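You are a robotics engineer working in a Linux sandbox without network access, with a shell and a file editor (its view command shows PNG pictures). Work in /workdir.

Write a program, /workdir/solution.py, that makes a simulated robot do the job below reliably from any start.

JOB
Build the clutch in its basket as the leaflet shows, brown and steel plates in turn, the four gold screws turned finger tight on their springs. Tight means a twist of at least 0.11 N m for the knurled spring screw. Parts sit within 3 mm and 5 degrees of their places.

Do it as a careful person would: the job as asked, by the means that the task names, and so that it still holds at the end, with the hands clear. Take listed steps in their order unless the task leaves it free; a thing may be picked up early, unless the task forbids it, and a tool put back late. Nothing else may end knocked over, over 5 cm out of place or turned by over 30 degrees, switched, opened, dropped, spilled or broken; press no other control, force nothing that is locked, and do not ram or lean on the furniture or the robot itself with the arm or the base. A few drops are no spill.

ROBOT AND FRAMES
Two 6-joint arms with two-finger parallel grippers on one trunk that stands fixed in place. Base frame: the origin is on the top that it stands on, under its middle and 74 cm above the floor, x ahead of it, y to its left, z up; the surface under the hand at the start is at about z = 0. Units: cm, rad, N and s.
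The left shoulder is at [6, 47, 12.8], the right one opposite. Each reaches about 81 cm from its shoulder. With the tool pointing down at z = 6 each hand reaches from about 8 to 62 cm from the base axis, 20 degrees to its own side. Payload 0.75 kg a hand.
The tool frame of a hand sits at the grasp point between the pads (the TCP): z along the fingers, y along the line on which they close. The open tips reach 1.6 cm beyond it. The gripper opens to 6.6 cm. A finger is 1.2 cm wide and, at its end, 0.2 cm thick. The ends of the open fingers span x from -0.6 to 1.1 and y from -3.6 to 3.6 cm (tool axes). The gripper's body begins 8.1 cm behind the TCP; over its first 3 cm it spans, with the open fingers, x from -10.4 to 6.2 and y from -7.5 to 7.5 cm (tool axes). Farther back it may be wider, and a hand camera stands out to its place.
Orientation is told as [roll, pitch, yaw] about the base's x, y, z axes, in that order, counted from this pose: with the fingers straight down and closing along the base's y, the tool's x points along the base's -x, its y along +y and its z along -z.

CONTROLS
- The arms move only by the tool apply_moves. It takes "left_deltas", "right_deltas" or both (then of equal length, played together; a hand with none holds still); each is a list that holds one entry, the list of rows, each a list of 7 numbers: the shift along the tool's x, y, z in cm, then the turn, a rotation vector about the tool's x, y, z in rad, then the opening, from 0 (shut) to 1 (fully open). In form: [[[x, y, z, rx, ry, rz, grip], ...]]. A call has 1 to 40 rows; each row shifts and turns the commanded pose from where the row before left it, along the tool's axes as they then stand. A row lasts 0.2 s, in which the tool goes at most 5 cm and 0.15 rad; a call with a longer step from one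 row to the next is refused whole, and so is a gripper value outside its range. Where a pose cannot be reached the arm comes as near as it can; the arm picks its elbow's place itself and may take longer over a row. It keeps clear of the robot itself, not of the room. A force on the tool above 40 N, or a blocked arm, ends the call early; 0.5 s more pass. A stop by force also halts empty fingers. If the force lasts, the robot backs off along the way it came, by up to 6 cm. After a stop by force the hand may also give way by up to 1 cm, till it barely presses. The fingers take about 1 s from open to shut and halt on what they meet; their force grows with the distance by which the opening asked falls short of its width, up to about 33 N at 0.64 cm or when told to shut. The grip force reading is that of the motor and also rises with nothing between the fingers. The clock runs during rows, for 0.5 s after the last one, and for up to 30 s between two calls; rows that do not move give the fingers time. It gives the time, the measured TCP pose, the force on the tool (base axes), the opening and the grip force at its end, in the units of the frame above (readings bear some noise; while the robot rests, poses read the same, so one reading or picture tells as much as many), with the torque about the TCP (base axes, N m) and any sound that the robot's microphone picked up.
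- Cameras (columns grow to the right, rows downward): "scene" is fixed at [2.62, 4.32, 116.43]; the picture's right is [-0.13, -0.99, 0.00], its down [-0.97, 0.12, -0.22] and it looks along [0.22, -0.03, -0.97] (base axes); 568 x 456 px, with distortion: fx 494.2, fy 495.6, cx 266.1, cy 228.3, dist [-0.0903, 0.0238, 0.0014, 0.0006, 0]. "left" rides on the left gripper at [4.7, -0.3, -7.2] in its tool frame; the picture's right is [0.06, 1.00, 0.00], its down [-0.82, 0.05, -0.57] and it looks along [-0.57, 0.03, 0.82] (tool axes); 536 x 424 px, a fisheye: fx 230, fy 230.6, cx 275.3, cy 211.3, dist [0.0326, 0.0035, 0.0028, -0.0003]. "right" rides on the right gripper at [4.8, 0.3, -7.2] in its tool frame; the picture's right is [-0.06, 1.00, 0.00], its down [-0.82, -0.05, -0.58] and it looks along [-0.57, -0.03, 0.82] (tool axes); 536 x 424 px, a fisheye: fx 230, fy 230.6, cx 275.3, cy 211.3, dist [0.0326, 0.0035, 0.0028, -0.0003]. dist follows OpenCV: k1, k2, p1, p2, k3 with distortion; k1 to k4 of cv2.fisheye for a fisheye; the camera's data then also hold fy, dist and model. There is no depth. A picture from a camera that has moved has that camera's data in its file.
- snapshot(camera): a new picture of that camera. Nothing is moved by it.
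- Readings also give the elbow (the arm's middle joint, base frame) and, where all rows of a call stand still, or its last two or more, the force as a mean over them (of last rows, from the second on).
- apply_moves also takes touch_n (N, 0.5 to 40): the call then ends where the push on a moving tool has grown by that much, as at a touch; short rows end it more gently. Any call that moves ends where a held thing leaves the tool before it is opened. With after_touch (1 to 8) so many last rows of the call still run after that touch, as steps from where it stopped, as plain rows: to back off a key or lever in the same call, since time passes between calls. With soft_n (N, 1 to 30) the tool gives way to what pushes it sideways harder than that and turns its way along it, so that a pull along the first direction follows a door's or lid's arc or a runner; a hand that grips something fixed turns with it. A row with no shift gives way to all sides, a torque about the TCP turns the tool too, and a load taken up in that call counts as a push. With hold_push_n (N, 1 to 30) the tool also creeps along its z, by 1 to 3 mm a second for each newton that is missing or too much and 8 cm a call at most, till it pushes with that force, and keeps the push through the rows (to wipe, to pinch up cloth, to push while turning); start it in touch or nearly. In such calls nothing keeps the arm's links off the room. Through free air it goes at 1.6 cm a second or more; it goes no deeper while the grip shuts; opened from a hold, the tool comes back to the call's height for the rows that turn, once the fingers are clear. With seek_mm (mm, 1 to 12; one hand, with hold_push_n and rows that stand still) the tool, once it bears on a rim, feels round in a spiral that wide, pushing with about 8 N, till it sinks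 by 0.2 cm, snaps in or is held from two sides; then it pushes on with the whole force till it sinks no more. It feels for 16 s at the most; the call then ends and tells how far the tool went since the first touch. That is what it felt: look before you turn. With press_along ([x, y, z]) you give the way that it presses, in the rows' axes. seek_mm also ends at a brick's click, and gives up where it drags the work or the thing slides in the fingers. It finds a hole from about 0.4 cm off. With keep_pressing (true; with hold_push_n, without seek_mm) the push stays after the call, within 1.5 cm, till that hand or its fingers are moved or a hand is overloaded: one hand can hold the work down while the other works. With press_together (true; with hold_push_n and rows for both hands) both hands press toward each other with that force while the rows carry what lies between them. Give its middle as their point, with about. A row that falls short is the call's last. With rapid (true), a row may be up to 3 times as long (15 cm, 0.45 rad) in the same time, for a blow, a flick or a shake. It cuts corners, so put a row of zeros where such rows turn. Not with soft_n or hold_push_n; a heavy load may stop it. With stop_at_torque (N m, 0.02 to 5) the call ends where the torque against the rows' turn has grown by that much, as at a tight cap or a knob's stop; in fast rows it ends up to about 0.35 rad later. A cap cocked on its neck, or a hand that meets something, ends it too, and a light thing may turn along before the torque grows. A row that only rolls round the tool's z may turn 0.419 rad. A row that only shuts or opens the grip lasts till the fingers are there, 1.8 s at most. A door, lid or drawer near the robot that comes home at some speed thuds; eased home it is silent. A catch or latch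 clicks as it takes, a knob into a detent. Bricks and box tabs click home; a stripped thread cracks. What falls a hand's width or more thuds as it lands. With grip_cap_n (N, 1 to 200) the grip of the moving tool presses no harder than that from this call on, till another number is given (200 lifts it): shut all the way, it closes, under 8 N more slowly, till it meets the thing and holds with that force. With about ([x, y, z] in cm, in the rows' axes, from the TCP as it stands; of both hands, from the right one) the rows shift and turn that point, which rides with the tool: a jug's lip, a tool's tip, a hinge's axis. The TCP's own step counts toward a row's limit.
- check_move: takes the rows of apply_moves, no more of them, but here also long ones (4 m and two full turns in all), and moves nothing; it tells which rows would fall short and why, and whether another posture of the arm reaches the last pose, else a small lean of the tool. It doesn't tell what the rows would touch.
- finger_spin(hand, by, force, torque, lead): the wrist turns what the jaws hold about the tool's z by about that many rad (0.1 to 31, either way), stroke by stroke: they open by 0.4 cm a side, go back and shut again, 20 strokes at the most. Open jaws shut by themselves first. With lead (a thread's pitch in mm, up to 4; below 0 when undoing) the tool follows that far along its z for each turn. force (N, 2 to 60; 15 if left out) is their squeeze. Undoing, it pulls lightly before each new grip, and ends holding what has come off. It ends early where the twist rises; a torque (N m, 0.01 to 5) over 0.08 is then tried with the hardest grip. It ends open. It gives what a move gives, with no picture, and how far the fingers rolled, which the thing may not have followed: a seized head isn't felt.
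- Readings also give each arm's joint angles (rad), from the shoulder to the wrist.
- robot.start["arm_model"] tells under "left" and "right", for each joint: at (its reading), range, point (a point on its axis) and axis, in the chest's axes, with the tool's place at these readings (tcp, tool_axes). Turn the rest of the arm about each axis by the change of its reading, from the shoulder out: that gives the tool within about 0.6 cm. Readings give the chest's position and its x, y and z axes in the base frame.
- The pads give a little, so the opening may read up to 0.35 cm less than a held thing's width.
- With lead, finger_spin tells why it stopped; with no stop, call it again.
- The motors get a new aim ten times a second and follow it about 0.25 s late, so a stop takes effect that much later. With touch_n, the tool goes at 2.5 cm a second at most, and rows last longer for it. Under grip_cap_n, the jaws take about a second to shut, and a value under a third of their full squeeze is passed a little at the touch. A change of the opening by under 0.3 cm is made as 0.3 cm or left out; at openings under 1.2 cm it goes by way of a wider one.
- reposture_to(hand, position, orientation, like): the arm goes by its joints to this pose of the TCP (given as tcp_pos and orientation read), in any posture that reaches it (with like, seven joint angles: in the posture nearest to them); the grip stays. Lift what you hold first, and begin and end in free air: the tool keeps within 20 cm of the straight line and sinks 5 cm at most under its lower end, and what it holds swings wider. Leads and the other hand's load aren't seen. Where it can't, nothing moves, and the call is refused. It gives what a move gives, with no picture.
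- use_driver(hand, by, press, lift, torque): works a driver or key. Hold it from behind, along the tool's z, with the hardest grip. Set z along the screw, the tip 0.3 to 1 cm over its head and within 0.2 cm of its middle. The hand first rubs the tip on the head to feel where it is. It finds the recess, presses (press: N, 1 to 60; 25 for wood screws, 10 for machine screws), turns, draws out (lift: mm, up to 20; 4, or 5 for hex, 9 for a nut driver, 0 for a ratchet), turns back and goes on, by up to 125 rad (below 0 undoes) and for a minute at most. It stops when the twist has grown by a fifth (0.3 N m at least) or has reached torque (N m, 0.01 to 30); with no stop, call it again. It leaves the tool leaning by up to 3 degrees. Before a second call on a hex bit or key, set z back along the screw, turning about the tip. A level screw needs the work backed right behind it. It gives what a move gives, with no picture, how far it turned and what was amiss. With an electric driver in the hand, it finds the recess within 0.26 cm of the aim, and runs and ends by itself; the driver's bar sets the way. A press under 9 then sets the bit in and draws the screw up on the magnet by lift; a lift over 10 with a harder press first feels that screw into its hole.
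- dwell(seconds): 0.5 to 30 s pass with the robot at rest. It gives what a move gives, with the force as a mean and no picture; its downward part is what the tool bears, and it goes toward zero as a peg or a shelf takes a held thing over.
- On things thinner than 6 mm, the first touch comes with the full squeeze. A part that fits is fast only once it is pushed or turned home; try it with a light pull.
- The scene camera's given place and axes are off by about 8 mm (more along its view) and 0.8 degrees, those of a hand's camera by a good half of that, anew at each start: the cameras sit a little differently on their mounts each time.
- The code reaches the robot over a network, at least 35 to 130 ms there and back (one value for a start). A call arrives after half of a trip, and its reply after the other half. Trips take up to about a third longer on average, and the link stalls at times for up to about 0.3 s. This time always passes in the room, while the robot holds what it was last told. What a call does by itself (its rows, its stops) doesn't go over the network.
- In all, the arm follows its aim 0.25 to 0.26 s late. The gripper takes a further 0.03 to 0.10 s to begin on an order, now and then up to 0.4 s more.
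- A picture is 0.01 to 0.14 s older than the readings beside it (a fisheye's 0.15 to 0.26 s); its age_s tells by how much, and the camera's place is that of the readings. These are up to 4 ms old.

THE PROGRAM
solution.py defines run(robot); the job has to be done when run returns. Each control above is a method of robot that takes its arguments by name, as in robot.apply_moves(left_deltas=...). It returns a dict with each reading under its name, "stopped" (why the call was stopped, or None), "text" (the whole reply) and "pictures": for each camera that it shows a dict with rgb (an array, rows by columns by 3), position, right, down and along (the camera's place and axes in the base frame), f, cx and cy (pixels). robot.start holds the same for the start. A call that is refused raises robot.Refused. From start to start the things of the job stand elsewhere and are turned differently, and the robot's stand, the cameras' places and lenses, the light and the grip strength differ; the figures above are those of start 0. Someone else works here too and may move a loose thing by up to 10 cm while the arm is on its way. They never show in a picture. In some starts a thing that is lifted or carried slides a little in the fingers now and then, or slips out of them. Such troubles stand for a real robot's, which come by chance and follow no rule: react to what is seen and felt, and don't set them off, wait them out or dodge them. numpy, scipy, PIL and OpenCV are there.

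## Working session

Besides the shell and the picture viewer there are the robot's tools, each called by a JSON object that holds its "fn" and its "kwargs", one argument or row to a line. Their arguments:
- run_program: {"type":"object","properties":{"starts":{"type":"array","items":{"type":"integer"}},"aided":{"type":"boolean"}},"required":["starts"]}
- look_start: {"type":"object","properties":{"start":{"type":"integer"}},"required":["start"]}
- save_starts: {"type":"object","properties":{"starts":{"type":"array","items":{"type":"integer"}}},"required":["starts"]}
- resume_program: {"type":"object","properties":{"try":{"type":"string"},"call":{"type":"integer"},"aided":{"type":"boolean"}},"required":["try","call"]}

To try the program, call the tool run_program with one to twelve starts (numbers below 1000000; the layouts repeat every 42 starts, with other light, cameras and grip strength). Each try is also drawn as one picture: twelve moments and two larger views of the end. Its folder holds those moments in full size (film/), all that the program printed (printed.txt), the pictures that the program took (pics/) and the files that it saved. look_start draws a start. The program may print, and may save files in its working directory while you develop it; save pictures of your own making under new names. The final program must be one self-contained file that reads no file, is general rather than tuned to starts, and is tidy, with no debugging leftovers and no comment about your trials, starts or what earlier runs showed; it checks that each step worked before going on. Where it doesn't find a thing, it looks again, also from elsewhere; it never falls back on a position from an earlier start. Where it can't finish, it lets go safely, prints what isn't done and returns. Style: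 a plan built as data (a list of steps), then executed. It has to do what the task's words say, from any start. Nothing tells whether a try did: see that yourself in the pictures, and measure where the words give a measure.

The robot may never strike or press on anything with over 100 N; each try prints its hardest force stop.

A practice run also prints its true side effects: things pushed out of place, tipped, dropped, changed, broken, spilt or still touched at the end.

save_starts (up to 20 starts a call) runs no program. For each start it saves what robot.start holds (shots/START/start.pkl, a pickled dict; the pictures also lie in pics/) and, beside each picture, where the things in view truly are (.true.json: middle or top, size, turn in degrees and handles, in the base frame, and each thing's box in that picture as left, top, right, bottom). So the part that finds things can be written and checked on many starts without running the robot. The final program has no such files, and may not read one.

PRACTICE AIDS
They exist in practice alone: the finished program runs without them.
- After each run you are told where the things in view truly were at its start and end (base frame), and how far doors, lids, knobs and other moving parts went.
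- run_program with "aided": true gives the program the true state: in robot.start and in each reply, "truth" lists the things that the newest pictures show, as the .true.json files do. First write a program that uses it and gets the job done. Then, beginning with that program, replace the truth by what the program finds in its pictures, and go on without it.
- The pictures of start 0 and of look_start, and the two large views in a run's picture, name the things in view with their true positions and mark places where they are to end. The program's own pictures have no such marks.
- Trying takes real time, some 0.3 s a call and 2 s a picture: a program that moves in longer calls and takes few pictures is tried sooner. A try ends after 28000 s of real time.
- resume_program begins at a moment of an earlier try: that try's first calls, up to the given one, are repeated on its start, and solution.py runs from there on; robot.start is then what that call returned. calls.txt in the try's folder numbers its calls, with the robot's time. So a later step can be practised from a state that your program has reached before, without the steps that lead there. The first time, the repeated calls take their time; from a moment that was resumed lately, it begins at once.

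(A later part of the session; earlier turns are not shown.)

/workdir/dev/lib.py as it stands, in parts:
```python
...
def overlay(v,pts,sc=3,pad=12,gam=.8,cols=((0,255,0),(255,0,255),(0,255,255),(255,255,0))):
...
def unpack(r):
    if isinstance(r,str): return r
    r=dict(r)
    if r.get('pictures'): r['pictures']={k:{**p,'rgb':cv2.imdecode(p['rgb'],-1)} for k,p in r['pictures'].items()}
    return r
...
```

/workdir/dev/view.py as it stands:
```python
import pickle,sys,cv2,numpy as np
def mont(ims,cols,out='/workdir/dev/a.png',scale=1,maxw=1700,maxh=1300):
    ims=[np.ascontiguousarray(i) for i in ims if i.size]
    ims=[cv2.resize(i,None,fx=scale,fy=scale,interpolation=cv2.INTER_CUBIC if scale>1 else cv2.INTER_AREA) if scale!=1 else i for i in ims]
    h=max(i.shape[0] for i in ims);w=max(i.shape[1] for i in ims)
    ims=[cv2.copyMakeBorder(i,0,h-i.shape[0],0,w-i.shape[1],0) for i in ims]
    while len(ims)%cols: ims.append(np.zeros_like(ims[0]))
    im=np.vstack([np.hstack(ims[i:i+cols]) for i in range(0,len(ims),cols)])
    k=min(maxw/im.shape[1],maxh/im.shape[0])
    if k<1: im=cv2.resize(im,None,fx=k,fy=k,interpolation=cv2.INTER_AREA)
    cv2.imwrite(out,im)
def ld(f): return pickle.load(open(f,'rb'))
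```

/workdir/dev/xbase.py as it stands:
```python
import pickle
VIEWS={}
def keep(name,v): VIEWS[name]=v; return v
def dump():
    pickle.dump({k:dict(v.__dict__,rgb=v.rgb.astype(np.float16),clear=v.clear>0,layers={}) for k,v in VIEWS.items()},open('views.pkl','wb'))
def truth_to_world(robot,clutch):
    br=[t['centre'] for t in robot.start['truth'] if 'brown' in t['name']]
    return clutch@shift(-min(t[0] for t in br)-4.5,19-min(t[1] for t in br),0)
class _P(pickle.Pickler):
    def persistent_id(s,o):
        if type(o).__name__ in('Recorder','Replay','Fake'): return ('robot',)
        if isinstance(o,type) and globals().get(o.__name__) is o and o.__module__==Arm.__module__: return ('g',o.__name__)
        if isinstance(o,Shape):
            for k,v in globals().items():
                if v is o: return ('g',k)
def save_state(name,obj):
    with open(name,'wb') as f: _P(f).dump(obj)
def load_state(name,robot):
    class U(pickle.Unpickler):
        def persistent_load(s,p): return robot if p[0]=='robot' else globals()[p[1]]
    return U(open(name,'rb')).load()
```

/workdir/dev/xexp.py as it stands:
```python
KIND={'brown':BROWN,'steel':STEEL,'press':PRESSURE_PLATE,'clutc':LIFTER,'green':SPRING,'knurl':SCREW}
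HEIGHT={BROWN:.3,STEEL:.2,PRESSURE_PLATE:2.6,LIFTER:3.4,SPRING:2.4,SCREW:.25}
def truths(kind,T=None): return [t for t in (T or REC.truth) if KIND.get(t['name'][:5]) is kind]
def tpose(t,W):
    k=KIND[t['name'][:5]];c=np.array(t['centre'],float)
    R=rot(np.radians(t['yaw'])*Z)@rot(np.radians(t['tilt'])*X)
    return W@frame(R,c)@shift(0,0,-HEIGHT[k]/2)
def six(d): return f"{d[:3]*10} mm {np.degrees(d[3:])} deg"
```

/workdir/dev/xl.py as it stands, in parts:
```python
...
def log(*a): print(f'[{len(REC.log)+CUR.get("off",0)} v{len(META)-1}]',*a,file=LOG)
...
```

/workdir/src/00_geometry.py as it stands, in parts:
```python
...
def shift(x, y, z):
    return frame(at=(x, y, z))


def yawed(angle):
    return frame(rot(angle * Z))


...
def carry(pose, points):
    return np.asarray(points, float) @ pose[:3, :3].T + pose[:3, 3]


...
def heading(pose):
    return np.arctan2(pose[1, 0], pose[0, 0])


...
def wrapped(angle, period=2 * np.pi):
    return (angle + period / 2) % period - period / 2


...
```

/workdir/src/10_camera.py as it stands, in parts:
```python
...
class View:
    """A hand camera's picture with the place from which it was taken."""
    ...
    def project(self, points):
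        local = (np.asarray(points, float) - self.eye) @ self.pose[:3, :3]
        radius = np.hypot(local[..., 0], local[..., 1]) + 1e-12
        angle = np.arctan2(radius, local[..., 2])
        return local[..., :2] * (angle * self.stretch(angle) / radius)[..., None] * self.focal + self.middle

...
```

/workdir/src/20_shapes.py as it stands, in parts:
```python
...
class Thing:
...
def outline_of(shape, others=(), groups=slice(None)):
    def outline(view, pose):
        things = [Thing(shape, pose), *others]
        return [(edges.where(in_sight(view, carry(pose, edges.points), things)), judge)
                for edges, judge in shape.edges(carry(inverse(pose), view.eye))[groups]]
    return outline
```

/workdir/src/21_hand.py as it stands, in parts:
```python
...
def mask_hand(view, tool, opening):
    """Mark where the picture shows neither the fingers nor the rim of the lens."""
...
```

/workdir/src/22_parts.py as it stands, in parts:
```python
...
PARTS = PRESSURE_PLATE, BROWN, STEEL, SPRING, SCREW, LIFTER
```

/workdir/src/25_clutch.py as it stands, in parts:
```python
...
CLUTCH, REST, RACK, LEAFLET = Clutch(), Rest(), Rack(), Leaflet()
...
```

```bash
cd /workdir; cut -c1-260 runs/021*/log.txt | head -150
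```

```text
[88 v41] loose [('pressu', 48.7, 39.1, 0.6), ('brown ', 43.6, 18.8, 1.4), ('brown ', 27.6, 34.8, 1.5), ('brown ', 27.5, 18.9, 1.5), ('steel ', 27.7, -35.1, 1.4), ('steel ', 27.6, -19.1, 1.3), ('spring', 18.7, 3.2, 1.3), ('spring', 48.1, -0.5, 1.2), ('spring', 
[88 v41] ===== first brown plate t 158.6 cpu 21
[93 v43] locate brown plate [27.6 18.9  1.5] score 0.88 truth err [-0.4 -0.2 -0.2] tilt 0/0 yaw -90
[93 v43] route 0.9 direct
[93 v43] PICK brown plate left [27.6 18.9  1.5] slope 0.00 upper True table False open 3.6
[96 v44] spot (-0.3 -0.4 -0.0 mm|0.2 0.2 -0.1) 0.88 n128 truth err [-0.3 -0.7 -0.2] tilt 0/0 yaw -90
[101 v44] grasp left w 1.87 of 1.97 miss (0.6 -0.3 -0.1 mm|-0.4 0.4 0.3)
[103 v45] hold (0.7 -0.1 0.4 mm|-0.2 -0.2 0.7) w 1.87 0.70 n88 truth err [ 0.6 -0.4  0.7] tilt 0/1 yaw -90
[103 v45] INSERT left slope 0.01
[105 v46] hold (-0.8 0.6 -0.2 mm|0.3 0.0 -0.4) w 1.87 0.83 n86 truth err [-0.5 -1.1  0. ] tilt 1/1 yaw -179
[105 v46]  clutch (-0.6 -0.3 -0.1 mm|0.1 0.1 -0.0) 0.87 n263 part at (-0.3 1.6 112.6 mm|0.7 -0.3 0.4)
[107 v47] hold (-0.2 0.1 0.2 mm|-0.1 0.2 -0.1) w 1.87 0.81 n86 truth err [-1.  -1.1 -0.2] tilt 1/0 yaw 180
[107 v47]  clutch (-0.3 -0.6 -0.2 mm|0.0 -0.0 0.0) 0.94 n219 part at (-0.9 -0.1 73.6 mm|0.0 -0.4 -0.5)
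[110 v48] hold (0.2 0.1 -0.2 mm|0.0 -0.4 0.1) w 1.87 0.84 n86 truth err [-0.2 -0.2  0.4] tilt 1/0 yaw -180
[110 v48]  clutch (-0.1 -0.5 0.2 mm|0.1 -0.0 -0.1) 0.93 n218 part at (0.4 -0.6 72.7 mm|0.2 -0.3 0.1)
[113 v49] hold (-0.1 -0.0 0.2 mm|-0.1 0.3 0.0) w 1.87 0.86 n87 truth err [-0.2 -0.7  0.4] tilt 0/0 yaw -180
[113 v49]  clutch (-0.2 -0.7 -0.2 mm|0.0 0.0 -0.1) 0.91 n224 part at (0.0 0.0 70.2 mm|0.3 -0.1 -0.2)
[113 v49] lowered True
[118 v50]  clutch (-0.3 -0.3 0.3 mm|0.0 0.0 -0.0) 0.94 n351
[118 v50] settled (0.2 -0.2 -0.6 mm|0.0 0.0 -0.5) 0.84 0.84 0.64 0.55 0.50 0.49 0.42 n112 truth err [-0.  -0.3 -0.1] tilt 0/0 yaw 180
[118 v50] ===== first steel plate t 218.0 cpu 24
[123 v52] locate steel plate [ 27.6 -19.1   1.3] score 0.88 truth err [ 1.7 -0.2 -0.6] tilt 0/1 yaw -90
[123 v52] route 2.8 direct
[123 v52] PICK steel plate right [ 27.6 -19.1   1.3] slope 0.02 upper True table False open 3.1
[126 v53] spot (0.6 0.1 -0.1 mm|-0.4 -0.6 -0.2) 0.88 n100 truth err [ 2.3 -0.1 -0.8] tilt 0/1 yaw -90
[131 v53] grasp right w 1.45 of 1.55 miss (0.2 -0.3 0.3 mm|0.5 0.9 0.3)
[133 v54] hold (-0.1 -0.1 -1.4 mm|2.2 2.4 -0.7) w 1.45 0.68 0.74 n66 truth err [ 2.4 -0.4 -0.2] tilt 0/2 yaw -90
[133 v54] INSERT right slope 0.07
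[135 v55] hold (0.1 0.0 0.5 mm|-0.3 -0.1 0.3) w 1.45 0.75 n67 truth err [ 0.9  0.4 -0.5] tilt 3/1 yaw -89
[135 v55]  clutch (0.2 -0.4 -0.6 mm|-0.0 -0.1 -0.0) 0.84 n263 part at (-1.2 -1.2 112.1 mm|-1.0 0.1 0.4)
[139 v56] hold (-0.4 0.1 1.0 mm|-0.9 -0.8 -0.3) w 1.45 0.83 n66 truth err [ 0.9 -0.4 -1.1] tilt 3/2 yaw -90
[139 v56]  clutch (0.4 -0.1 -0.4 mm|-0.0 -0.1 0.0) 0.92 n218 part at (-0.4 -1.3 70.3 mm|-1.8 0.7 -0.5)
[143 v57] hold (-0.1 0.1 0.6 mm|-0.6 0.2 0.1) w 1.45 0.75 n67 truth err [ 0.5 -0.2 -0.9] tilt 2/1 yaw -89
[143 v57]  clutch (0.3 0.0 -0.4 mm|0.0 -0.1 0.0) 0.95 n210 part at (0.4 1.8 74.5 mm|-1.3 0.1 0.4)
[147 v58] hold (0.2 -0.0 -0.3 mm|-0.0 -0.9 0.1) w 1.45 0.85 n67 truth err [ 0.4 -0.7 -0.1] tilt 1/1 yaw -89
[147 v58]  clutch (0.1 -0.2 -0.2 mm|0.1 -0.1 0.1) 0.91 n208 part at (-1.6 -0.3 74.2 mm|-0.2 0.8 0.5)
[151 v59] hold (-0.1 0.0 -0.2 mm|0.3 0.9 -0.2) w 1.45 0.85 n66 truth err [-0.1 -0.1 -0.7] tilt 1/0 yaw -90
[151 v59]  clutch (0.2 0.1 -0.1 mm|0.1 -0.1 -0.0) 0.92 n220 part at (-0.1 -1.1 73.3 mm|-0.0 -0.3 -0.2)
[155 v60] hold (0.0 -0.1 -0.2 mm|0.3 0.3 0.1) w 1.45 0.80 n66 truth err [ 0.1  0.  -0.8] tilt 1/1 yaw -90
[155 v60]  clutch (0.3 0.1 -0.4 mm|0.1 -0.1 0.1) 0.93 n216 part at (-0.1 0.0 73.6 mm|0.6 -0.7 -0.1)
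[158 v61] hold (-0.1 0.0 0.2 mm|-0.3 -0.7 -0.2) w 1.45 0.85 n66 truth err [ 0.3 -0.4 -0.8] tilt 1/0 yaw -89
[158 v61]  clutch (0.5 -0.1 -0.1 mm|0.0 -0.1 0.0) 0.93 n211 part at (-1.1 -1.3 68.3 mm|-0.1 0.3 0.1)
[158 v61] lowered True
[163 v62]  clutch (-0.1 -0.4 -0.4 mm|-0.0 0.0 0.1) 0.91 n345
[163 v62] settled (0.9 0.3 -2.7 mm|0.4 -0.0 0.8) 0.80 0.78 0.63 0.45 0.42 0.55 n89 truth err [ 0.9  0.3 -1.7] tilt 0/0 yaw -89
[163 v62] ===== second brown plate t 283.0 cpu 30
[168 v64] locate brown plate [43.5 18.9  1.5] score 0.90 truth err [-0.8  0.4 -0.2] tilt 0/0 yaw -90
[168 v64] route 0.9 direct
[168 v64] PICK brown plate left [43.5 18.9  1.5] slope 0.00 upper True table False open 3.6
[171 v65] spot (0.2 -0.2 -0.3 mm|-0.0 0.4 -0.2) 0.85 n128 truth err [-0.5  0.2 -0.6] tilt 0/0 yaw -90
[179 v65] grasp left w 1.87 of 1.97 miss (-1.3 0.2 1.5 mm|-0.8 0.0 -0.0)
[181 v66] hold (0.8 -0.3 0.3 mm|0.1 0.6 -0.4) w 1.87 0.76 n89 truth err [-0.3  0.2  0.1] tilt 1/1 yaw -91
[181 v66] INSERT left slope 0.02
[183 v67] hold (0.2 0.1 0.0 mm|0.0 -0.2 0.1) w 1.87 0.75 n87 truth err [ 0.1 -0.7 -0.1] tilt 1/1 yaw -179
[183 v67]  clutch (-0.3 -0.3 0.1 mm|-0.0 0.1 -0.1) 0.91 n233 part at (-1.7 1.2 115.3 mm|0.7 0.3 0.7)
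[185 v68] hold (-0.0 -0.1 0.2 mm|-0.3 -0.4 0.1) w 1.87 0.79 n87 truth err [ 0.2 -1.2 -0. ] tilt 0/1 yaw 180
[185 v68]  clutch (-0.3 -0.5 -0.3 mm|0.0 0.0 -0.0) 0.93 n202 part at (-0.4 0.5 72.7 mm|-0.2 0.6 -0.2)
[187 v69] hold (-0.0 0.1 0.1 mm|-0.0 -0.0 -0.0) w 1.87 0.80 n87 truth err [ 0.4 -0.7  0.3] tilt 0/1 yaw 180
[187 v69]  clutch (-0.1 -0.6 -0.2 mm|0.0 -0.0 -0.0) 0.93 n206 part at (0.1 0.5 68.0 mm|-0.4 0.9 -0.2)
[187 v69] lowered True
[192 v70]  clutch (-0.1 -0.4 -0.0 mm|0.0 0.0 -0.0) 0.93 n347
[192 v70] settled (0.0 0.2 -0.7 mm|0.0 -0.1 0.2) 0.82 0.81 0.55 0.52 0.42 n124 truth err [ 0.2 -0.  -0.2] tilt 0/0 yaw -180
[192 v70] ===== second steel plate t 329.2 cpu 33
[197 v72] locate steel plate [ 27.7 -35.2   1.4] score 0.88 truth err [ 2.8 -0.6 -0.3] tilt 0/1 yaw -90
[197 v72] route 2.9 direct
[197 v72] PICK steel plate right [ 27.7 -35.2   1.4] slope 0.01 upper True table False open 2.8
[200 v73] spot (0.7 -0.8 0.2 mm|-0.8 0.4 -0.1) 0.94 n103 truth err [ 3.2  0.4 -0.1] tilt 0/0 yaw -90
[208 v73] grasp right w 1.05 of 1.17 miss (0.1 -1.6 -0.4 mm|0.4 -0.1 0.1)
[210 v74] hold (-0.9 0.2 0.3 mm|-0.4 0.7 2.5) w 1.05 0.88 n64 truth err [2.6 0.1 0.5] tilt 0/1 yaw -88
[210 v74] INSERT right slope 0.01
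[212 v75] hold (-0.2 -0.2 0.1 mm|-0.1 -0.4 0.0) w 1.05 0.83 n64 truth err [-0.4 -0.2 -0.3] tilt 2/1 yaw -91
[212 v75]  clutch (-0.3 -0.0 -0.5 mm|0.1 -0.1 -0.0) 0.88 n266 part at (-1.4 -0.3 111.2 mm|0.1 1.2 -0.3)
[214 v76] hold (-0.0 -0.0 0.8 mm|0.6 0.7 0.0) w 1.05 0.89 n64 truth err [-0.2  0.6 -0.3] tilt 1/0 yaw -90
[214 v76]  clutch (-0.3 0.1 -0.6 mm|0.1 -0.1 0.1) 0.95 n201 part at (-0.4 -0.0 72.3 mm|0.1 -0.3 -0.1)
[217 v77] hold (0.1 -0.0 -0.2 mm|-0.0 -0.6 -0.2) w 1.05 0.94 n63 truth err [-0.5  0.2 -0.9] tilt 1/1 yaw -90
[217 v77]  clutch (0.2 -0.1 -0.5 mm|0.1 -0.1 0.1) 0.92 n199 part at (-0.3 0.8 67.6 mm|0.9 0.3 -0.1)
[217 v77] lowered True
[222 v78]  clutch (-0.3 -0.1 -0.4 mm|0.0 -0.1 0.1) 0.92 n344
[222 v78] settled (-0.3 -0.5 -2.7 mm|-0.9 0.1 0.1) 0.82 0.81 0.59 0.50 0.43 n100 truth err [ 0.5  1.  -1.7] tilt 0/1 yaw -90
[222 v78] ===== third brown plate t 383.6 cpu 39
[227 v80] locate brown plate [27.6 34.9  1.5] score 0.89 truth err [-0.9  0.2 -0. ] tilt 0/0 yaw -90
[227 v80] route 0.9 direct
[227 v80] PICK brown plate left [27.6 34.9  1.5] slope 0.00 upper True table False open 3.6
[230 v81] spot (0.5 -0.6 0.1 mm|0.1 0.4 -0.1) 0.84 n128 truth err [-0.4 -0.3  0. ] tilt 0/1 yaw -90
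[235 v81] grasp left w 1.87 of 1.97 miss (1.0 0.7 1.4 mm|-0.5 1.0 0.3)
[237 v82] hold (-0.0 -0.3 0.1 mm|-0.3 0.4 0.2) w 1.87 0.75 n87 truth err [0.2 0.1 0.3] tilt 1/1 yaw -90
[237 v82] INSERT left slope 0.03
[239 v83] hold (0.0 0.1 -0.2 mm|0.2 -0.0 0.0) w 1.87 0.72 n87 truth err [ 0.5 -1.6  0.6] tilt 1/1 yaw -179
[239 v83]  clutch (-0.8 -0.1 -0.5 mm|0.1 0.2 -0.0) 0.91 n236 part at (-0.7 0.9 110.7 mm|1.0 0.4 0.6)
[241 v84] hold (-0.0 -0.2 0.1 mm|-0.2 -0.3 0.2) w 1.87 0.77 n86 truth err [ 0.5 -1.1 -0.4] tilt 0/1 yaw 180
[241 v84]  clutch (-0.3 -0.5 -0.1 mm|0.0 0.0 0.0) 0.93 n208 part at (-0.5 -0.3 73.2 mm|-0.3 0.4 -0.2)
[243 v85] hold (-0.2 0.3 0.2 mm|0.0 0.2 -0.2) w 1.87 0.75 n87 truth err [ 0.1 -0.9  0.3] tilt 1/1 yaw 180
[243 v85]  clutch (-0.2 -0.7 -0.1 mm|-0.0 -0.1 -0.0) 0.94 n202 part at (-0.8 -0.6 66.9 mm|-0.6 0.9 -0.4)
[243 v85] lowered True
[248 v86]  clutch (-0.1 -0.3 0.3 mm|0.0 0.0 -0.0) 0.92 n352
[248 v86] settled (0.5 0.3 -0.4 mm|0.0 0.2 0.3) 0.81 0.82 0.75 0.45 n136 truth err [ 0.3 -0.6  0.1] tilt 0/0 yaw -180
[248 v86] ===== lifter t 425.7 cpu 42
[253 v88] locate lifter [ 47.5 -44.9   1.9] score 0.81 truth err [ 4.  -0.4  0.4] tilt 0/2 yaw -32
[253 v88] route 0.8 direct
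[253 v88] PICK lifter right [ 47.5 -44.9   1.9] slope 0.14 upper True table False open 2.8
[256 v89] spot (0.4 0.9 0.8 mm|1.1 -0.1 0.2) 0.80 n86 truth err [4.3 0.3 1.2] tilt 0/2 yaw -32
[262 v89] grasp right w 1.05 of 1.16 miss (0.6 -0.5 -0.2 mm|0.1 0.3 0.2)
[264 v90] hold (1.1 0.1 -1.6 mm|0.1 2.0 -0.0) w 1.05 0.68 0.68 0.71 0.79 n41 truth err [ 5.5  1.1 -0. ] tilt 1/3 yaw -33
[264 v90] INSERT right slope 0.08
[266 v91] hold (-1.1 -0.0 2.6 mm|0.5 5.5 -0.0) w 1.05 0.68 0.61 0.83 n40 truth err [0.5 1.  0.4] tilt 3/6 yaw -4
[266 v91]  clutch (-0.3 -0.2 -0.3 mm|-0.1 -0.0 0.2) 0.89 n339 part at (2.4 -2.4 120.8 mm|0.7 -6.3 -0.8)
[270 v92] hold (1.1 0.5 -2.5 mm|-1.3 -6.1 -0.1) w 1.05 0.66 0.75 n44 truth err [ 1.1  0.  -1.7] tilt 9/7 yaw -3
[270 v92]  clutch (-0.1 0.0 -0.4 mm|0.0 -0.1 0.0) 0.90 n300 part at (-1.5 -1.0 58.9 mm|-3.3 5.7 0.1)
[274 v93] hold (-0.1 -0.0 0.3 mm|0.4 -0.1 -0.0) w 1.05 0.73 n45 truth err [ 1.4  0.1 -1.5] tilt 3/0 yaw -3
[274 v93]  clutch (-0.1 -0.1 -0.3 mm|-0.1 0.0 0.1) 0.91 n289 part at (-0.0 -0.9 61.8 mm|0.4 0.0 -0.1)
[278 v94] hold (1.1 -0.1 -1.8 mm|0.5 -3.7 0.0) w 1.05 0.65 0.76 n43 truth err [ 1.5  1.2 -3.7] tilt 2/3 yaw -3
[278 v94]  clutch (-0.4 0.1 -0.4 mm|-0.0 0.0 0.1) 0.90 n300 part at (0.3 0.6 60.7 mm|0.2 3.4 0.2)
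[282 v95] hold (0.8 0.2 0.1 mm|0.6 -2.2 -0.2) w 1.05 0.73 n51 truth err [ 1.8  1.7 -3.3] tilt 1/3 yaw -3
[282 v95]  clutch (-0.2 0.2 -0.5 mm|0.0 0.0 0.0) 0.92 n290 part at (-0.5 0.8 62.2 mm|0.8 2.6 0.1)
[286 v96] hold (-0.4 0.6 0.8 mm|2.2 0.5 -1.0) w 1.05 0.75 n52 truth err [ 2.3  1.  -2. ] tilt 4/3 yaw -3
[286 v96]  clutch (-0.0 0.2 -0.4 mm|0.0 -0.0 0.0) 0.94 n285 part at (0.3 0.4 63.3 mm|2.6 -0.1 -0.6)
[290 v97] hold (-0.4 0.1 0.5 mm|0.8 0.3 -0.3) w 1.05 0.74 n53 truth err [ 1.9  1.  -2.2] tilt 4/1 yaw -2
[290 v97]  clutch (-0.2 0.2 -0.4 mm|0.0 0.0 -0.0) 0.94 n283 part at (0.1 0.2 62.3 mm|1.0 -0.2 0.1)
[293 v98] hold (1.3 -0.2 -1.8 mm|-0.6 -3.3 0.4) w 1.05 0.67 0.76 n45 truth err [ 2.5  1.3 -3.6] tilt 4/3 yaw -2
[293 v98]  clutch (-0.1 0.2 -0.4 mm|0.1 0.0 0.0) 0.91 n252 part at (-0.3 -0.3 51.8 mm|-0.9 3.4 0.1)
[293 v98] lowered True
[298 v99]  clutch (-0.3 0.1 -0.2 mm|-0.0 0.1 0.1) 0.92 n368
[298 v99] settled (0.7 0.5 0.0 mm|0.8 -1.3 0.0) 0.76 0.78 0.69 0.56 n88 truth err [0.1 0.4 0. ] tilt 0/1 yaw -2
[298 v99] ===== pressure plate t 498.3 cpu 45
[303 v101] locate pressure plate [48.8 39.2  0.4] score 0.91 truth err [-0.4  1.  -1.6] tilt 0/0 yaw -138
[303 v101] route 0.3 direct
[303 v101] PICK pressure plate left [48.8 39.2  0.4] slope 0.12 upper True table False open 4.2
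[306 v102] TROUBLE the pressure plate is not where it was in ['fetch', 'g', 'pick', 'g', 'spot'] 0.04 n160
[312 v104] locate pressure plate [47.4 37.8  0.9] score -0.02 truth err [63.3 22.1  2.9] tilt 0/0 yaw -138
[320 v108] loose [('spring', 18.7, 3.2, 1.3), ('spring', 48.1, -0.5, 1.2), ('spring', 37.9, -32.1, 1.4), ('spring', 37.0, -20.9, 1.4), ('screw', 43.3, 6.7, 1.2), ('screw', 18.5, -16.9, 1.2), ('screw', 26.3, -42.8, 1.1), ('screw', 26.3, -9.7, 1.1), ('pressu', 4
[324 v110] locate pressure plate [41.  35.7  0.4] score 0.90 truth err [-0.8  0.6 -1.5] tilt 0/0 yaw -138
[324 v110] route 0.6 direct
[324 v110] PICK pressure plate left [41.  35.7  0.4] slope 0.12 upper True table False open 4.2
[327 v111] spot (-0.2 -0.6 0.8 mm|-0.8 -0.1 -0.0) 0.91 n154 truth err [-0.3  0.7 -0.7] tilt 0/1 yaw -138
[334 v111] grasp left w 2.53 of 2.58 miss (0.2 1.2 1.8 mm|-0.8 0.1 -0.5)
[336 v112] hold (0.6 -0.1 -0.0 mm|0.4 0.2 0.3) w 2.53 0.75 n106 truth err [-0.8  0.6 -0.2] tilt 1/1 yaw -138
[336 v112] INSERT left slope 0.11
[338 v113] hold (0.1 -0.1 0.0 mm|0.2 -0.1 0.2) w 2.53 0.63 0.64 0.62 0.48 0.49 0.51 0.52 0.48 0.31 0.18 0.16 0.18 0.60 0.47 0.51 0.25 0.30 0.26 0.21 0.24 0.17 n106 truth err [ 1.5 -0.5 -0.3] tilt 1/1 yaw -180
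[338 v113]  clutch (-0.1 0.1 -0.4 mm|0.1 0.1 0.1) 0.92 n73 part at (2.9 -2.5 113.2 mm|-0.5 -1.1 0.4)
[342 v114] hold (-0.1 0.1 -0.1 mm|-0.4 0.1 -0.3) w 2.53 0.71 n106 truth err [ 1.6 -0.6 -0.7] tilt 1/1 yaw 180
[342 v114]  clutch (0.0 0.1 -0.4 mm|0.1 0.1 0.0) 0.96 n72 part at (-1.8 -0.4 96.7 mm|-0.2 0.7 -0.2)
[344 v115] hold (0.0 -0.0 0.0 mm|-0.1 0.0 -0.1) w 2.53 0.73 n106 truth err [ 1.4  0.1 -1.2] tilt 1/0 yaw 180
[344 v115]  clutch (-0.1 0.1 -0.6 mm|0.1 0.1 0.0) 0.97 n74 part at (0.1 -0.3 96.4 mm|-0.2 0.3 -0.3)
[348 v116] hold (-0.6 0.1 1.2 mm|-0.2 2.4 -0.2) w 2.53 0.77 n103 truth err [-0.1 -0.6  0.3] tilt 2/2 yaw -180
[348 v116]  clutch (0.1 -0.1 -0.1 mm|0.1 -0.0 0.0) 0.92 n153 part at (0.6 -0.4 65.4 mm|-2.3 0.2 0.2)
[348 v116] lowered True
[353 v117]  clutch (-0.1 -0.1 -0.1 mm|0.2 0.0 0.1) 0.91 n289
[353 v117] settled (0.4 -0.3 -0.1 mm|-0.1 -0.1 0.1) 0.88 0.87 0.85 0.39 0.33 0.30 0.30 0.29 0.25 n144 truth err [ 0.3  0.4 -0.1] tilt 0/0 yaw 180
[353 v117] ===== spring 1 t 598.9 cpu 51
[357 v119] locate spring [18.7  3.2  1.4] score 0.85 truth err [-0.5 -0.7  1.9] tilt 0/0 yaw -141
```

```bash
cd /workdir; cut -c1-230 runs/021*/log.txt | sed -n '151,260p' | sed -E 's/(( [01]\.[0-9]{2}){5})( [01]\.[0-9]{2})+/\1 ../'; cat /tmp/tplan_all.txt | tail -n +17 | grep -E "NONE|:b|missing"; wc -l /tmp/tplan_all.txt
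```

```text
[357 v119] route 0.1 direct
[357 v119] PICK spring left [18.7  3.2  1.4] slope 0.12 upper True table False open 3.4
[360 v120] spot (0.2 -0.2 -1.3 mm|-0.0 0.3 0.0) 0.89 n55 truth err [-0.3 -0.9  0.5] tilt 0/0 yaw -141
[368 v120] grasp left w 1.65 of 1.76 miss (1.8 -0.4 1.0 mm|0.4 1.0 -0.5)
[370 v121] hold (4.6 -0.3 -3.5 mm|-0.3 -7.3 0.2) w 1.65 0.76 n29 truth err [ 0.8 -4.1 -4.1] tilt 1/8 yaw -141
[370 v121] INSERT left slope 0.23
[372 v122] hold (1.0 -0.3 -1.5 mm|-0.9 -1.5 0.7) w 1.65 0.97 n31 truth err [ 2.6 -4.3 -4.5] tilt 8/2 yaw -123
[372 v122]  clutch (-0.4 -0.1 -0.3 mm|0.1 0.1 0.0) 0.95 n221 part at (-0.7 0.3 111.8 mm|1.0 1.6 0.8)
[375 v123] hold (0.3 -0.1 -0.4 mm|-0.3 -0.4 0.2) w 1.65 0.94 n31 truth err [ 3.  -4.7 -4.6] tilt 9/1 yaw -123
[375 v123]  clutch (-0.2 0.0 -0.2 mm|0.0 0.1 -0.0) 0.92 n185 part at (-0.5 -0.6 94.6 mm|0.4 1.2 0.3)
[379 v124] hold (0.1 -0.1 -0.3 mm|-0.3 0.1 0.2) w 1.65 0.94 n31 truth err [ 3.  -5.  -5.5] tilt 9/1 yaw -124
[379 v124]  clutch (-0.2 -0.2 -0.4 mm|0.1 0.0 0.1) 0.93 n187 part at (-1.0 0.5 95.9 mm|0.4 1.2 -0.3)
[383 v125] hold (-0.0 -0.0 0.1 mm|-0.1 -0.2 0.0) w 1.65 0.94 n31 truth err [ 3.2 -5.2 -4.9] tilt 9/1 yaw -124
[383 v125]  clutch (-0.1 -0.1 -0.4 mm|0.1 0.1 -0.0) 0.93 n180 part at (-1.0 0.5 93.5 mm|0.8 1.0 -0.2)
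[386 v126] hold (-0.1 -0.0 0.0 mm|0.1 0.1 -0.0) w 1.65 0.94 n31 truth err [ 3.9 -4.4 -5.3] tilt 9/1 yaw -124
[386 v126]  clutch (0.0 -0.0 -0.4 mm|0.1 0.1 0.1) 0.95 n188 part at (-0.4 -0.1 96.1 mm|0.4 0.5 -0.2)
[391 v127] hold (-1.3 0.2 0.3 mm|0.9 14.1 -0.6) w 1.67 0.96 n27 truth err [ 3.3 -5.2 -6.3] tilt 22/14 yaw -122
[391 v127]  clutch (-0.2 -0.3 -0.6 mm|0.0 0.1 0.1) 0.94 n139 part at (1.8 -5.0 78.7 mm|-13.6 -5.0 -0.7)
[391 v127] lowered False
[393 v128] hold (0.5 -0.1 -0.2 mm|-0.2 -0.7 0.2) w 1.67 0.93 n29 truth err [ 3.9 -5.8 -6.1] tilt 21/12 yaw -122
[393 v128]  clutch (-0.1 -0.0 -0.2 mm|0.1 0.1 0.1) 0.88 n154 part at (0.9 -2.0 89.3 mm|-11.5 -4.2 -0.4)
[397 v129] hold (0.2 0.0 -0.5 mm|0.2 -0.3 -0.0) w 1.67 0.90 n29 truth err [ 2.8 -4.5 -7.4] tilt 8/1 yaw -121
[397 v129]  clutch (-0.3 0.1 -0.1 mm|0.1 0.1 -0.0) 0.96 n181 part at (-0.2 -0.4 93.8 mm|0.6 -0.5 0.0)
[401 v130] hold (0.1 0.0 -0.1 mm|0.0 -0.0 -0.0) w 1.67 0.93 n29 truth err [ 3.  -4.5 -7.9] tilt 8/1 yaw -121
[401 v130]  clutch (-0.1 0.0 -0.4 mm|0.1 0.1 -0.0) 0.93 n182 part at (0.4 1.8 96.5 mm|0.9 -0.7 0.0)
[405 v131] hold (0.0 -0.0 -0.2 mm|-0.1 0.3 0.0) w 1.67 0.93 n28 truth err [ 2.8 -4.2 -7.8] tilt 8/0 yaw -120
[405 v131]  clutch (-0.3 -0.0 -0.3 mm|0.1 0.1 0.0) 0.92 n197 part at (-0.4 -0.9 96.4 mm|0.1 -0.4 0.1)
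[409 v132] hold (0.1 0.0 -0.0 mm|0.2 -0.7 -0.0) w 1.67 0.93 n29 truth err [ 3.5 -4.8 -8.6] tilt 8/2 yaw -120
[409 v132]  clutch (-0.4 -0.5 -0.2 mm|0.0 0.2 -0.0) 0.94 n178 part at (0.1 2.1 95.7 mm|1.6 -0.5 0.1)
[412 v133] hold (-0.2 0.0 0.1 mm|-0.2 0.4 0.0) w 1.67 0.93 n28 truth err [ 3.5 -4.5 -8.2] tilt 8/1 yaw -121
[412 v133]  clutch (-0.5 -0.2 -0.3 mm|0.0 0.2 -0.0) 0.93 n188 part at (-0.5 0.0 96.1 mm|0.7 -0.4 -0.1)
[415 v133] press (-3.1 0.5 11.4 mm|-0.1 -2.4 -0.0) t: 682.4 left_tcp_pos: [34.48, 1.26, 10.64] left_orientation: [0.025, -0.101, -1.075] left_force: [3.8, -7.2, 3.5] left_mean force: [3.84, -7.32, 7.0] left_torque: [0.28, 0.08, 0.
[416 v134] hold (-0.7 0.1 2.0 mm|0.1 1.1 -0.2) w 1.67 0.89 n28 truth err [ 3.4 -4.1 -7.6] tilt 11/3 yaw -121
[416 v134]  clutch (-0.1 -0.2 -0.4 mm|-0.0 0.1 0.1) 0.91 n154 part at (1.7 -4.1 72.9 mm|-2.8 -1.0 -0.2)
[416 v134] lowered False
[418 v135] hold (0.4 -0.1 -0.1 mm|-0.5 -1.4 0.2) w 1.67 0.93 n30 truth err [ 3.5 -3.9 -7.6] tilt 10/1 yaw -121
[418 v135]  clutch (-0.2 0.2 -0.4 mm|0.1 0.1 -0.0) 0.92 n221 part at (1.6 -3.8 98.8 mm|-1.2 0.0 0.1)
[422 v136] hold (0.2 -0.0 -0.2 mm|-0.2 -0.1 0.1) w 1.67 0.87 n30 truth err [ 2.4 -4.6 -8.4] tilt 8/1 yaw -121
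[422 v136]  clutch (-0.6 0.1 -0.3 mm|0.1 0.1 0.0) 0.94 n180 part at (-0.3 0.7 93.9 mm|0.7 0.9 0.0)
[426 v137] hold (-0.1 0.0 0.1 mm|0.2 0.2 -0.0) w 1.67 0.90 n30 truth err [ 3.5 -4.5 -8.2] tilt 8/1 yaw -121
[426 v137]  clutch (-0.3 -0.0 -0.1 mm|0.1 0.2 0.0) 0.95 n184 part at (-0.5 0.7 96.0 mm|0.3 0.6 -0.0)
[428 v138] hold (-0.0 0.0 0.1 mm|-0.2 -0.0 -0.0) w 1.67 0.90 n29 truth err [ 2.8 -5.  -8.1] tilt 8/1 yaw -121
[428 v138]  clutch (-0.3 0.0 -0.3 mm|0.1 0.2 0.0) 0.94 n185 part at (-0.3 0.3 96.2 mm|0.1 0.7 -0.0)
[433 v139] hold (0.8 -0.1 -0.9 mm|-1.0 -5.2 0.5) w 1.67 0.53 0.59 0.66 0.70 .. n30 truth err [  3.3  -5.1 -10.8] tilt 19/5 yaw -121
[433 v139]  clutch (-0.2 -0.1 -0.6 mm|0.0 0.2 0.0) 0.95 n150 part at (-0.3 0.9 77.0 mm|4.5 2.2 0.5)
[433 v139] lowered False
[434 v139] TROUBLE the spring 1 does not go in in ['carry_out', 'advance', 'pass_on', 'g', 'insert'] 0.53 0.59 0.66 0.70 0.74 n30
[437 v139] INSERT left slope 0.13
[439 v140] hold (-3.6 0.1 -3.8 mm|3.0 32.1 0.3) w 1.67 0.69 0.66 0.58 0.66 .. n32 truth err [-6.8 -8.5 -9.7] tilt 29/32 yaw 161
[439 v140]  clutch (-0.3 -0.1 -0.1 mm|0.0 0.1 -0.0) 0.95 n195 part at (2.7 -9.6 112.3 mm|-30.5 -10.3 -0.6)
[443 v141] hold (0.1 0.1 -0.1 mm|0.2 -0.2 -0.1) w 1.67 0.95 n22 truth err [ -1.3  -3.5 -14.3] tilt 3/0 yaw 165
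[443 v141]  clutch (-0.5 0.0 -0.3 mm|-0.0 0.2 -0.1) 0.93 n159 part at (1.7 -0.2 91.1 mm|0.1 -0.0 0.1)
[447 v142] hold (-0.2 -0.2 0.3 mm|-0.0 -0.0 0.3) w 1.67 0.88 n24 truth err [ -2.   -2.8 -13.3] tilt 3/0 yaw 165
[447 v142]  clutch (-0.4 0.1 -0.2 mm|0.0 0.2 -0.0) 0.91 n167 part at (0.7 -0.5 98.0 mm|0.1 0.0 0.7)
[451 v143] hold (-0.0 -0.1 0.1 mm|-0.1 0.0 0.1) w 1.67 0.83 n24 truth err [ -1.9  -3.  -13.3] tilt 3/1 yaw 165
[451 v143]  clutch (-0.5 -0.1 -0.3 mm|-0.1 0.2 0.0) 0.91 n168 part at (-0.1 0.1 99.0 mm|0.2 0.9 0.2)
[455 v144] hold (0.2 0.2 -0.3 mm|0.3 -0.1 -0.1) w 1.67 0.91 n23 truth err [ -2.   -3.2 -14.2] tilt 4/1 yaw 165
[455 v144]  clutch (-0.4 -0.2 -0.1 mm|-0.1 0.2 -0.0) 0.93 n168 part at (1.3 0.4 97.0 mm|0.6 0.7 0.4)
[459 v145] hold (-0.1 -0.1 -0.0 mm|-0.1 0.0 0.1) w 1.67 0.88 n24 truth err [ -1.3  -2.8 -14.2] tilt 4/1 yaw 165
[459 v145]  clutch (-0.8 0.1 -0.2 mm|-0.1 0.2 -0.1) 0.91 n169 part at (0.3 0.9 97.1 mm|0.8 1.1 0.9)
[463 v146] hold (0.0 -0.0 0.1 mm|-0.0 -0.0 0.0) w 1.67 0.82 n22 truth err [ -1.7  -3.3 -14. ] tilt 3/0 yaw 164
[463 v146]  clutch (-0.5 0.3 -0.2 mm|0.1 0.3 -0.0) 0.89 n168 part at (-0.8 -0.4 94.3 mm|0.1 0.1 -0.3)
[470 v147] hold (-0.1 0.2 0.3 mm|0.3 -0.0 -0.1) w 1.67 0.92 n24 truth err [ -1.7  -3.1 -13.4] tilt 2/1 yaw 164
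[470 v147]  clutch (-0.6 -0.3 -0.4 mm|-0.1 0.2 -0.1) 0.79 n164 part at (0.4 0.6 77.0 mm|0.4 -0.7 -0.4)
[470 v147] lowered False
[472 v148] hold (-0.1 -0.1 -0.1 mm|-0.3 0.1 0.1) w 1.67 0.86 n22 truth err [ -1.8  -3.3 -13.4] tilt 3/0 yaw 164
[472 v148]  clutch (-0.5 0.2 -0.1 mm|-0.0 0.1 -0.0) 0.88 n169 part at (-1.5 0.2 97.8 mm|0.1 -0.1 0.1)
[474 v149] hold (0.0 -0.0 -0.0 mm|-0.1 -0.0 -0.0) w 1.67 0.86 n22 truth err [ -1.4  -3.7 -14. ] tilt 3/0 yaw 164
[474 v149]  clutch (-0.7 -0.1 -0.3 mm|-0.1 0.2 0.1) 0.90 n167 part at (-0.1 0.1 96.4 mm|0.2 0.1 0.0)
[478 v150] hold (-0.5 0.2 0.1 mm|0.2 -0.3 -0.1) w 1.67 0.86 n22 truth err [ -0.9  -2.7 -13.7] tilt 1/1 yaw 164
[478 v150]  clutch (-0.7 -0.2 -0.1 mm|0.0 0.3 -0.0) 0.86 n160 part at (1.3 1.0 76.6 mm|0.4 -0.9 -0.2)
[478 v150] lowered False
[480 v151] hold (-0.1 -0.2 0.3 mm|-0.2 -0.1 0.2) w 1.67 0.90 n21 truth err [ -1.6  -2.2 -12.9] tilt 1/1 yaw 165
[480 v151]  clutch (-0.8 0.4 -0.2 mm|0.1 0.2 -0.1) 0.86 n166 part at (-2.8 0.2 94.3 mm|0.3 0.4 0.6)
[482 v152] hold (-0.2 -0.1 0.3 mm|0.1 0.0 0.1) w 1.67 0.87 n23 truth err [ -1.1  -3.  -12.8] tilt 1/0 yaw 164
[482 v152]  clutch (-0.7 0.0 0.0 mm|-0.1 0.2 -0.0) 0.92 n171 part at (0.3 0.2 96.2 mm|0.2 -0.1 0.2)
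[487 v153] hold (0.1 0.2 -0.2 mm|-0.1 0.3 -0.3) w 1.67 0.82 n22 truth err [ -1.4  -2.6 -13.6] tilt 2/0 yaw 164
[487 v153]  clutch (-0.9 -0.0 -0.5 mm|-0.1 0.3 -0.0) 0.86 n166 part at (-0.2 0.1 77.0 mm|-0.2 -0.2 -0.1)
[487 v153] lowered False
[488 v153] TROUBLE the spring 1 does not go in in ['carry_out', 'advance', 'pass_on', 'g', 'insert'] 0.82 n22
[492 v153] PUT DOWN at [12.  0. -0.] lean 0.00
[494 v154] hold (0.1 0.0 -0.4 mm|0.1 0.0 0.0) w 1.67 0.82 n22 truth err [  1.3  -2.7 -13.3] tilt 1/1 yaw -135
[507 v156] locate spring [48.1 -0.5  1.3] score 0.80 truth err [ 0.2 -0.1  1.4] tilt 0/1 yaw -78
[507 v156] route 1.2 direct
[507 v156] PICK spring right [48.1 -0.5  1.3] slope 0.29 upper True table False open 3.4
[511 v157] spot (1.5 0.5 -2.8 mm|0.5 -1.0 -0.1) 0.85 n55 truth err [ 1.4  0.4 -1.4] tilt 0/1 yaw -78
[519 v157] grasp right w 1.65 of 1.76 miss (1.8 -0.5 2.9 mm|-0.5 -0.5 -0.0)
[521 v158] hold (2.1 -0.1 -0.7 mm|0.6 -7.0 -0.2) w 1.65 0.93 n30 truth err [ 2.8  1.6 -1.8] tilt 1/7 yaw -78
[521 v158] PUT DOWN at [18.  0. -0.] lean 0.00
[523 v159] hold (0.3 0.1 -0.8 mm|0.1 0.1 -0.2) w 1.65 0.97 n30 truth err [-1.9  3.4 -1.6] tilt 7/1 yaw 13
[536 v161] locate spring [ 36.9 -20.9   1.5] score 0.83 truth err [ 1.  -0.1  2.9] tilt 0/0 yaw 1
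[536 v161] route 1.0 direct
[536 v161] PICK spring right [ 36.9 -20.9   1.5] slope 0.31 upper True table False open 3.4
[539 v162] spot (-0.0 -0.1 -1.3 mm|0.2 -0.0 -0.0) 0.98 n56 truth err [ 1.  -0.3  1.5] tilt 0/0 yaw 1
[544 v162] grasp right w 1.67 of 1.76 miss (-0.8 -1.2 1.3 mm|0.2 -0.3 0.2)
[546 v163] hold (0.8 0.0 -3.7 mm|-0.0 -4.7 0.0) w 1.67 0.92 n36 truth err [ 1.1 -0.1  1.4] tilt 1/4 yaw 4
[546 v163] PUT DOWN at [12.  6. -0.] lean 0.00
[549 v164] hold (0.1 -0.1 -0.8 mm|-0.4 1.1 0.2) w 1.67 0.92 n36 truth err [-2.1 -0.7 -0.5] tilt 3/0 yaw -117
[560 v166] locate spring [18.1 -0.1  1.4] score 0.85 truth err [-0.3 -0.9  2.1] tilt 0/0 yaw 14
[560 v166] route 0.5 direct
[560 v166] PICK spring left [18.1 -0.1  1.4] slope 0.11 upper True table False open 3.4
[563 v167] spot (-1.9 0.3 -0.4 mm|-0.3 -1.1 -0.0) 0.35 n55 truth err [-0.6 -3.1  1.6] tilt 0/1 yaw 14
[571 v167] grasp left w 1.67 of 1.76 miss (-0.1 1.4 0.3 mm|0.1 0.0 -0.0)
[573 v168] hold (3.4 -0.6 -5.2 mm|-1.8 -5.9 -0.3) w 1.67 0.63 0.84 n30 truth err [-1.7 -2.3 -5.4] tilt 1/7 yaw 16
[573 v168] PUT DOWN at [18.  0. -0.] lean 0.00
[575 v169] hold (0.6 0.0 -1.1 mm|-0.0 -0.8 -0.0) w 1.67 0.84 n31 truth err [-1.7 -4.  -6.8] tilt 7/1 yaw 46
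[589 v171] locate spring [ 37.9 -32.    1.4] score 0.88 truth err [2.6 0.5 2.3] tilt 0/0 yaw 77
[589 v171] route 0.6 direct
[589 v171] PICK spring right [ 37.9 -32.    1.4] slope 0.12 upper True table False open 3.4
[592 v172] spot (0.3 -0.2 -1.0 mm|0.5 -0.4 0.0) 0.91 n55 truth err [2.8 0.2 1.3] tilt 0/0 yaw 77
29 [28. -5.] bro:dL1 ste:dR2 bro:dL1 ste:dR3 bro:dL1 lif:dR1 pre:dL1 spr:dR0 spr:dR0 spr:dR0 spr:dL1 scr:bR21 scr:hR8 scr:hR9 scr:hR9 46
33 [33. -5.] bro:dL1 ste:dR2 bro:dL1 ste:dR2 bro:dL1 lif:dR1 pre:dL1 spr:dR2 spr:dR0 spr:dR0 spr:dR0 scr:hR9 scr:hR8 scr:hR9 scr:bR17 22
35 [33.  0.] bro:dL1 ste:dR2 bro:dL1 ste:dR3 bro:dL1 lif:dL1 pre:dL0 spr:dR1 spr:dR0 spr:dR0 spr:dR0 scr:hR10 scr:bR17 scr:hR8 scr:hR12 25
41 /tmp/tplan_all.txt
```

```bash
cd /workdir/dev; cat >> lib.py <<'E'
exec(open('/workdir/dev/xbase.py').read());exec(open('/workdir/dev/xexp.py').read())
NAMED={p.name:p for p in PARTS};NAMED.update(Clutch=CLUTCH,Rest=REST,Rack=RACK,Leaflet=LEAFLET)
class Run:
    def __init__(s,d):
        s.dir=sorted(glob.glob(f'/workdir/runs/{d}*'))[0];s.meta=ld(s.dir+'/meta.pkl');s.start,s.log=ld(s.dir+'/rec.pkl')
        from truth import things
        s.s=int(s.dir.split('start')[1].split('_')[0])%42;br=[t['centre'] for t in things(s.s) if 'brown' in t['name']]
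        c=[p for n,p,_ in s.meta[-1]['things'] if n=='Clutch'][0];s.clutch=c;c=c@yawed(wrapped(heading(c),np.pi/2)-heading(c));s.W=c@shift(-min(t[0] for t in br)-4.5,19-min(t[1] for t in br),0)
    def view(s,i):
        m=s.meta[i];r=s.log[m['call']][2] if m['call']>=0 and s.log[m['call']][0]=='snapshot' else s.start
        v=View(unpack(r)['pictures'][m['side']],m['pose'],m['white']);v.tool,v.angles=m['tool'],m['angles'];mask_hand(v,v.tool,m['opening']);v.m=m;v.index=i;return v
    def things(s,i,built=None): return [Thing(NAMED[n],p) for n,p,b in s.meta[i]['things'] if n in NAMED and built in(None,b)]
    def truth(s,i,part,near):
        T=truths(part,s.meta[i]['truth']);t=min(T,key=lambda t:np.linalg.norm(carry(s.W,t['centre'])-near));return carry(s.W,t['centre']),t
def pts(v,part,pose,others=()): return np.vstack([carry(pose,e.points) for e,_ in outline_of(part,others)(v,pose)])
def crop(v,centre,P,half=45,sc=4,gam=.7,mask=False):
    im=overlay(v,P,sc,None,gam)[::-1,::-1]
    if mask: im=im.copy();im[...,2][cv2.resize(v.clear,None,fx=sc,fy=sc)<.5]+=40
    c=(v.project(centre)*sc).astype(int);h=half*sc
    im=cv2.copyMakeBorder(np.ascontiguousarray(im),h,h,h,h,0);return im[c[1]:c[1]+2*h,c[0]:c[0]+2*h][::-1,::-1]
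E
python - <<'E'
from lib import *
R=Run('021');ims=[]
for i in (120,121,122,126,158,163,168,90,91,93):
    v=R.view(i);n,g,f,s=v.m['fits'][0];p=NAMED[n]
    ims.append(crop(v,carry(g,p.core),[pts(v,p,f),pts(v,p,g)],42,4,.6))
mont(ims,5)
E
```

```text
(no output)
```

View /workdir/dev/a.png

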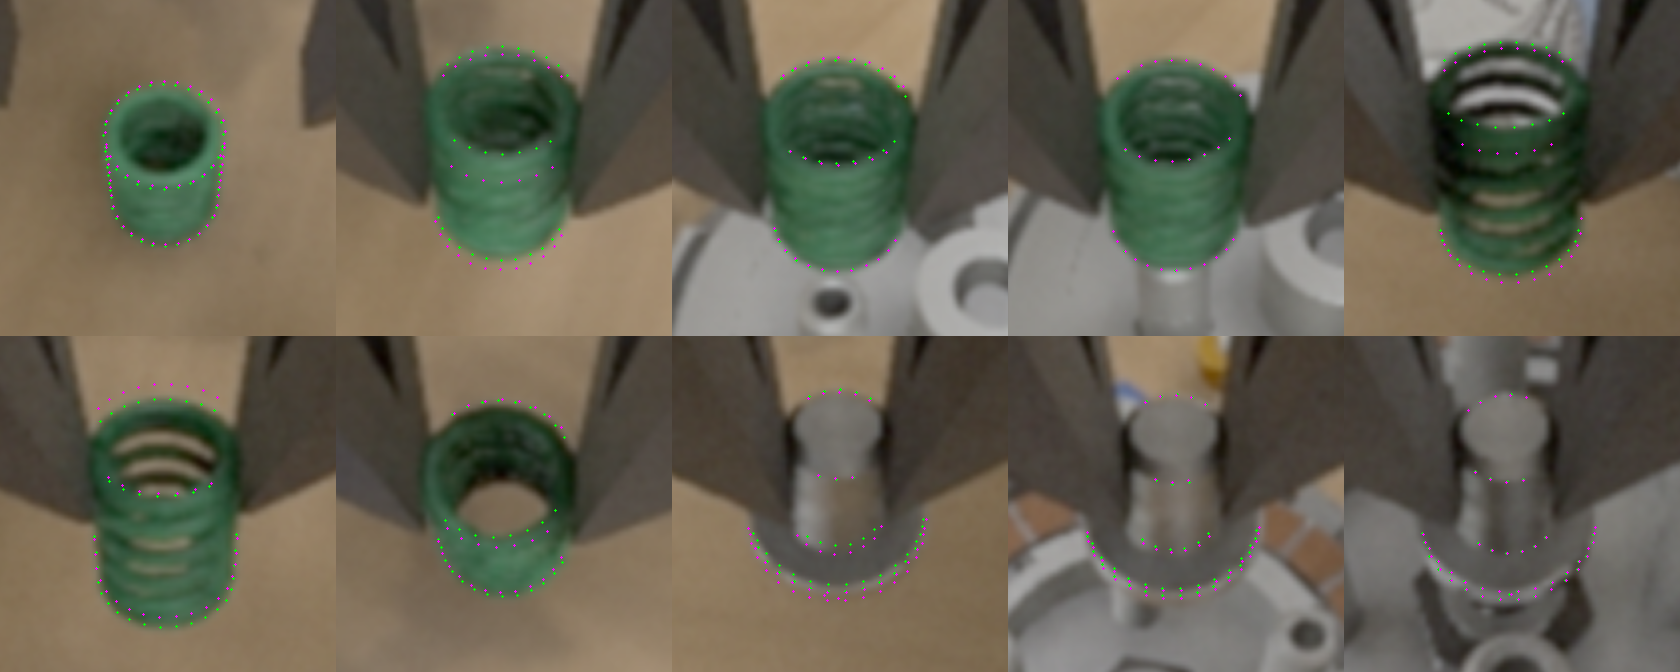

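```bash
cd /workdir/dev; python - <<'E'
from lib import *
R=Run('021');ims=[]
for i in (158,163,121,90,91,98):
    v=R.view(i);n,g,f,s=v.m['fits'][0];p=NAMED[n]
    ims.append(crop(v,carry(g,p.core),[],36,7,.6))
mont(ims,3)
E
```

```text
(no output)
```

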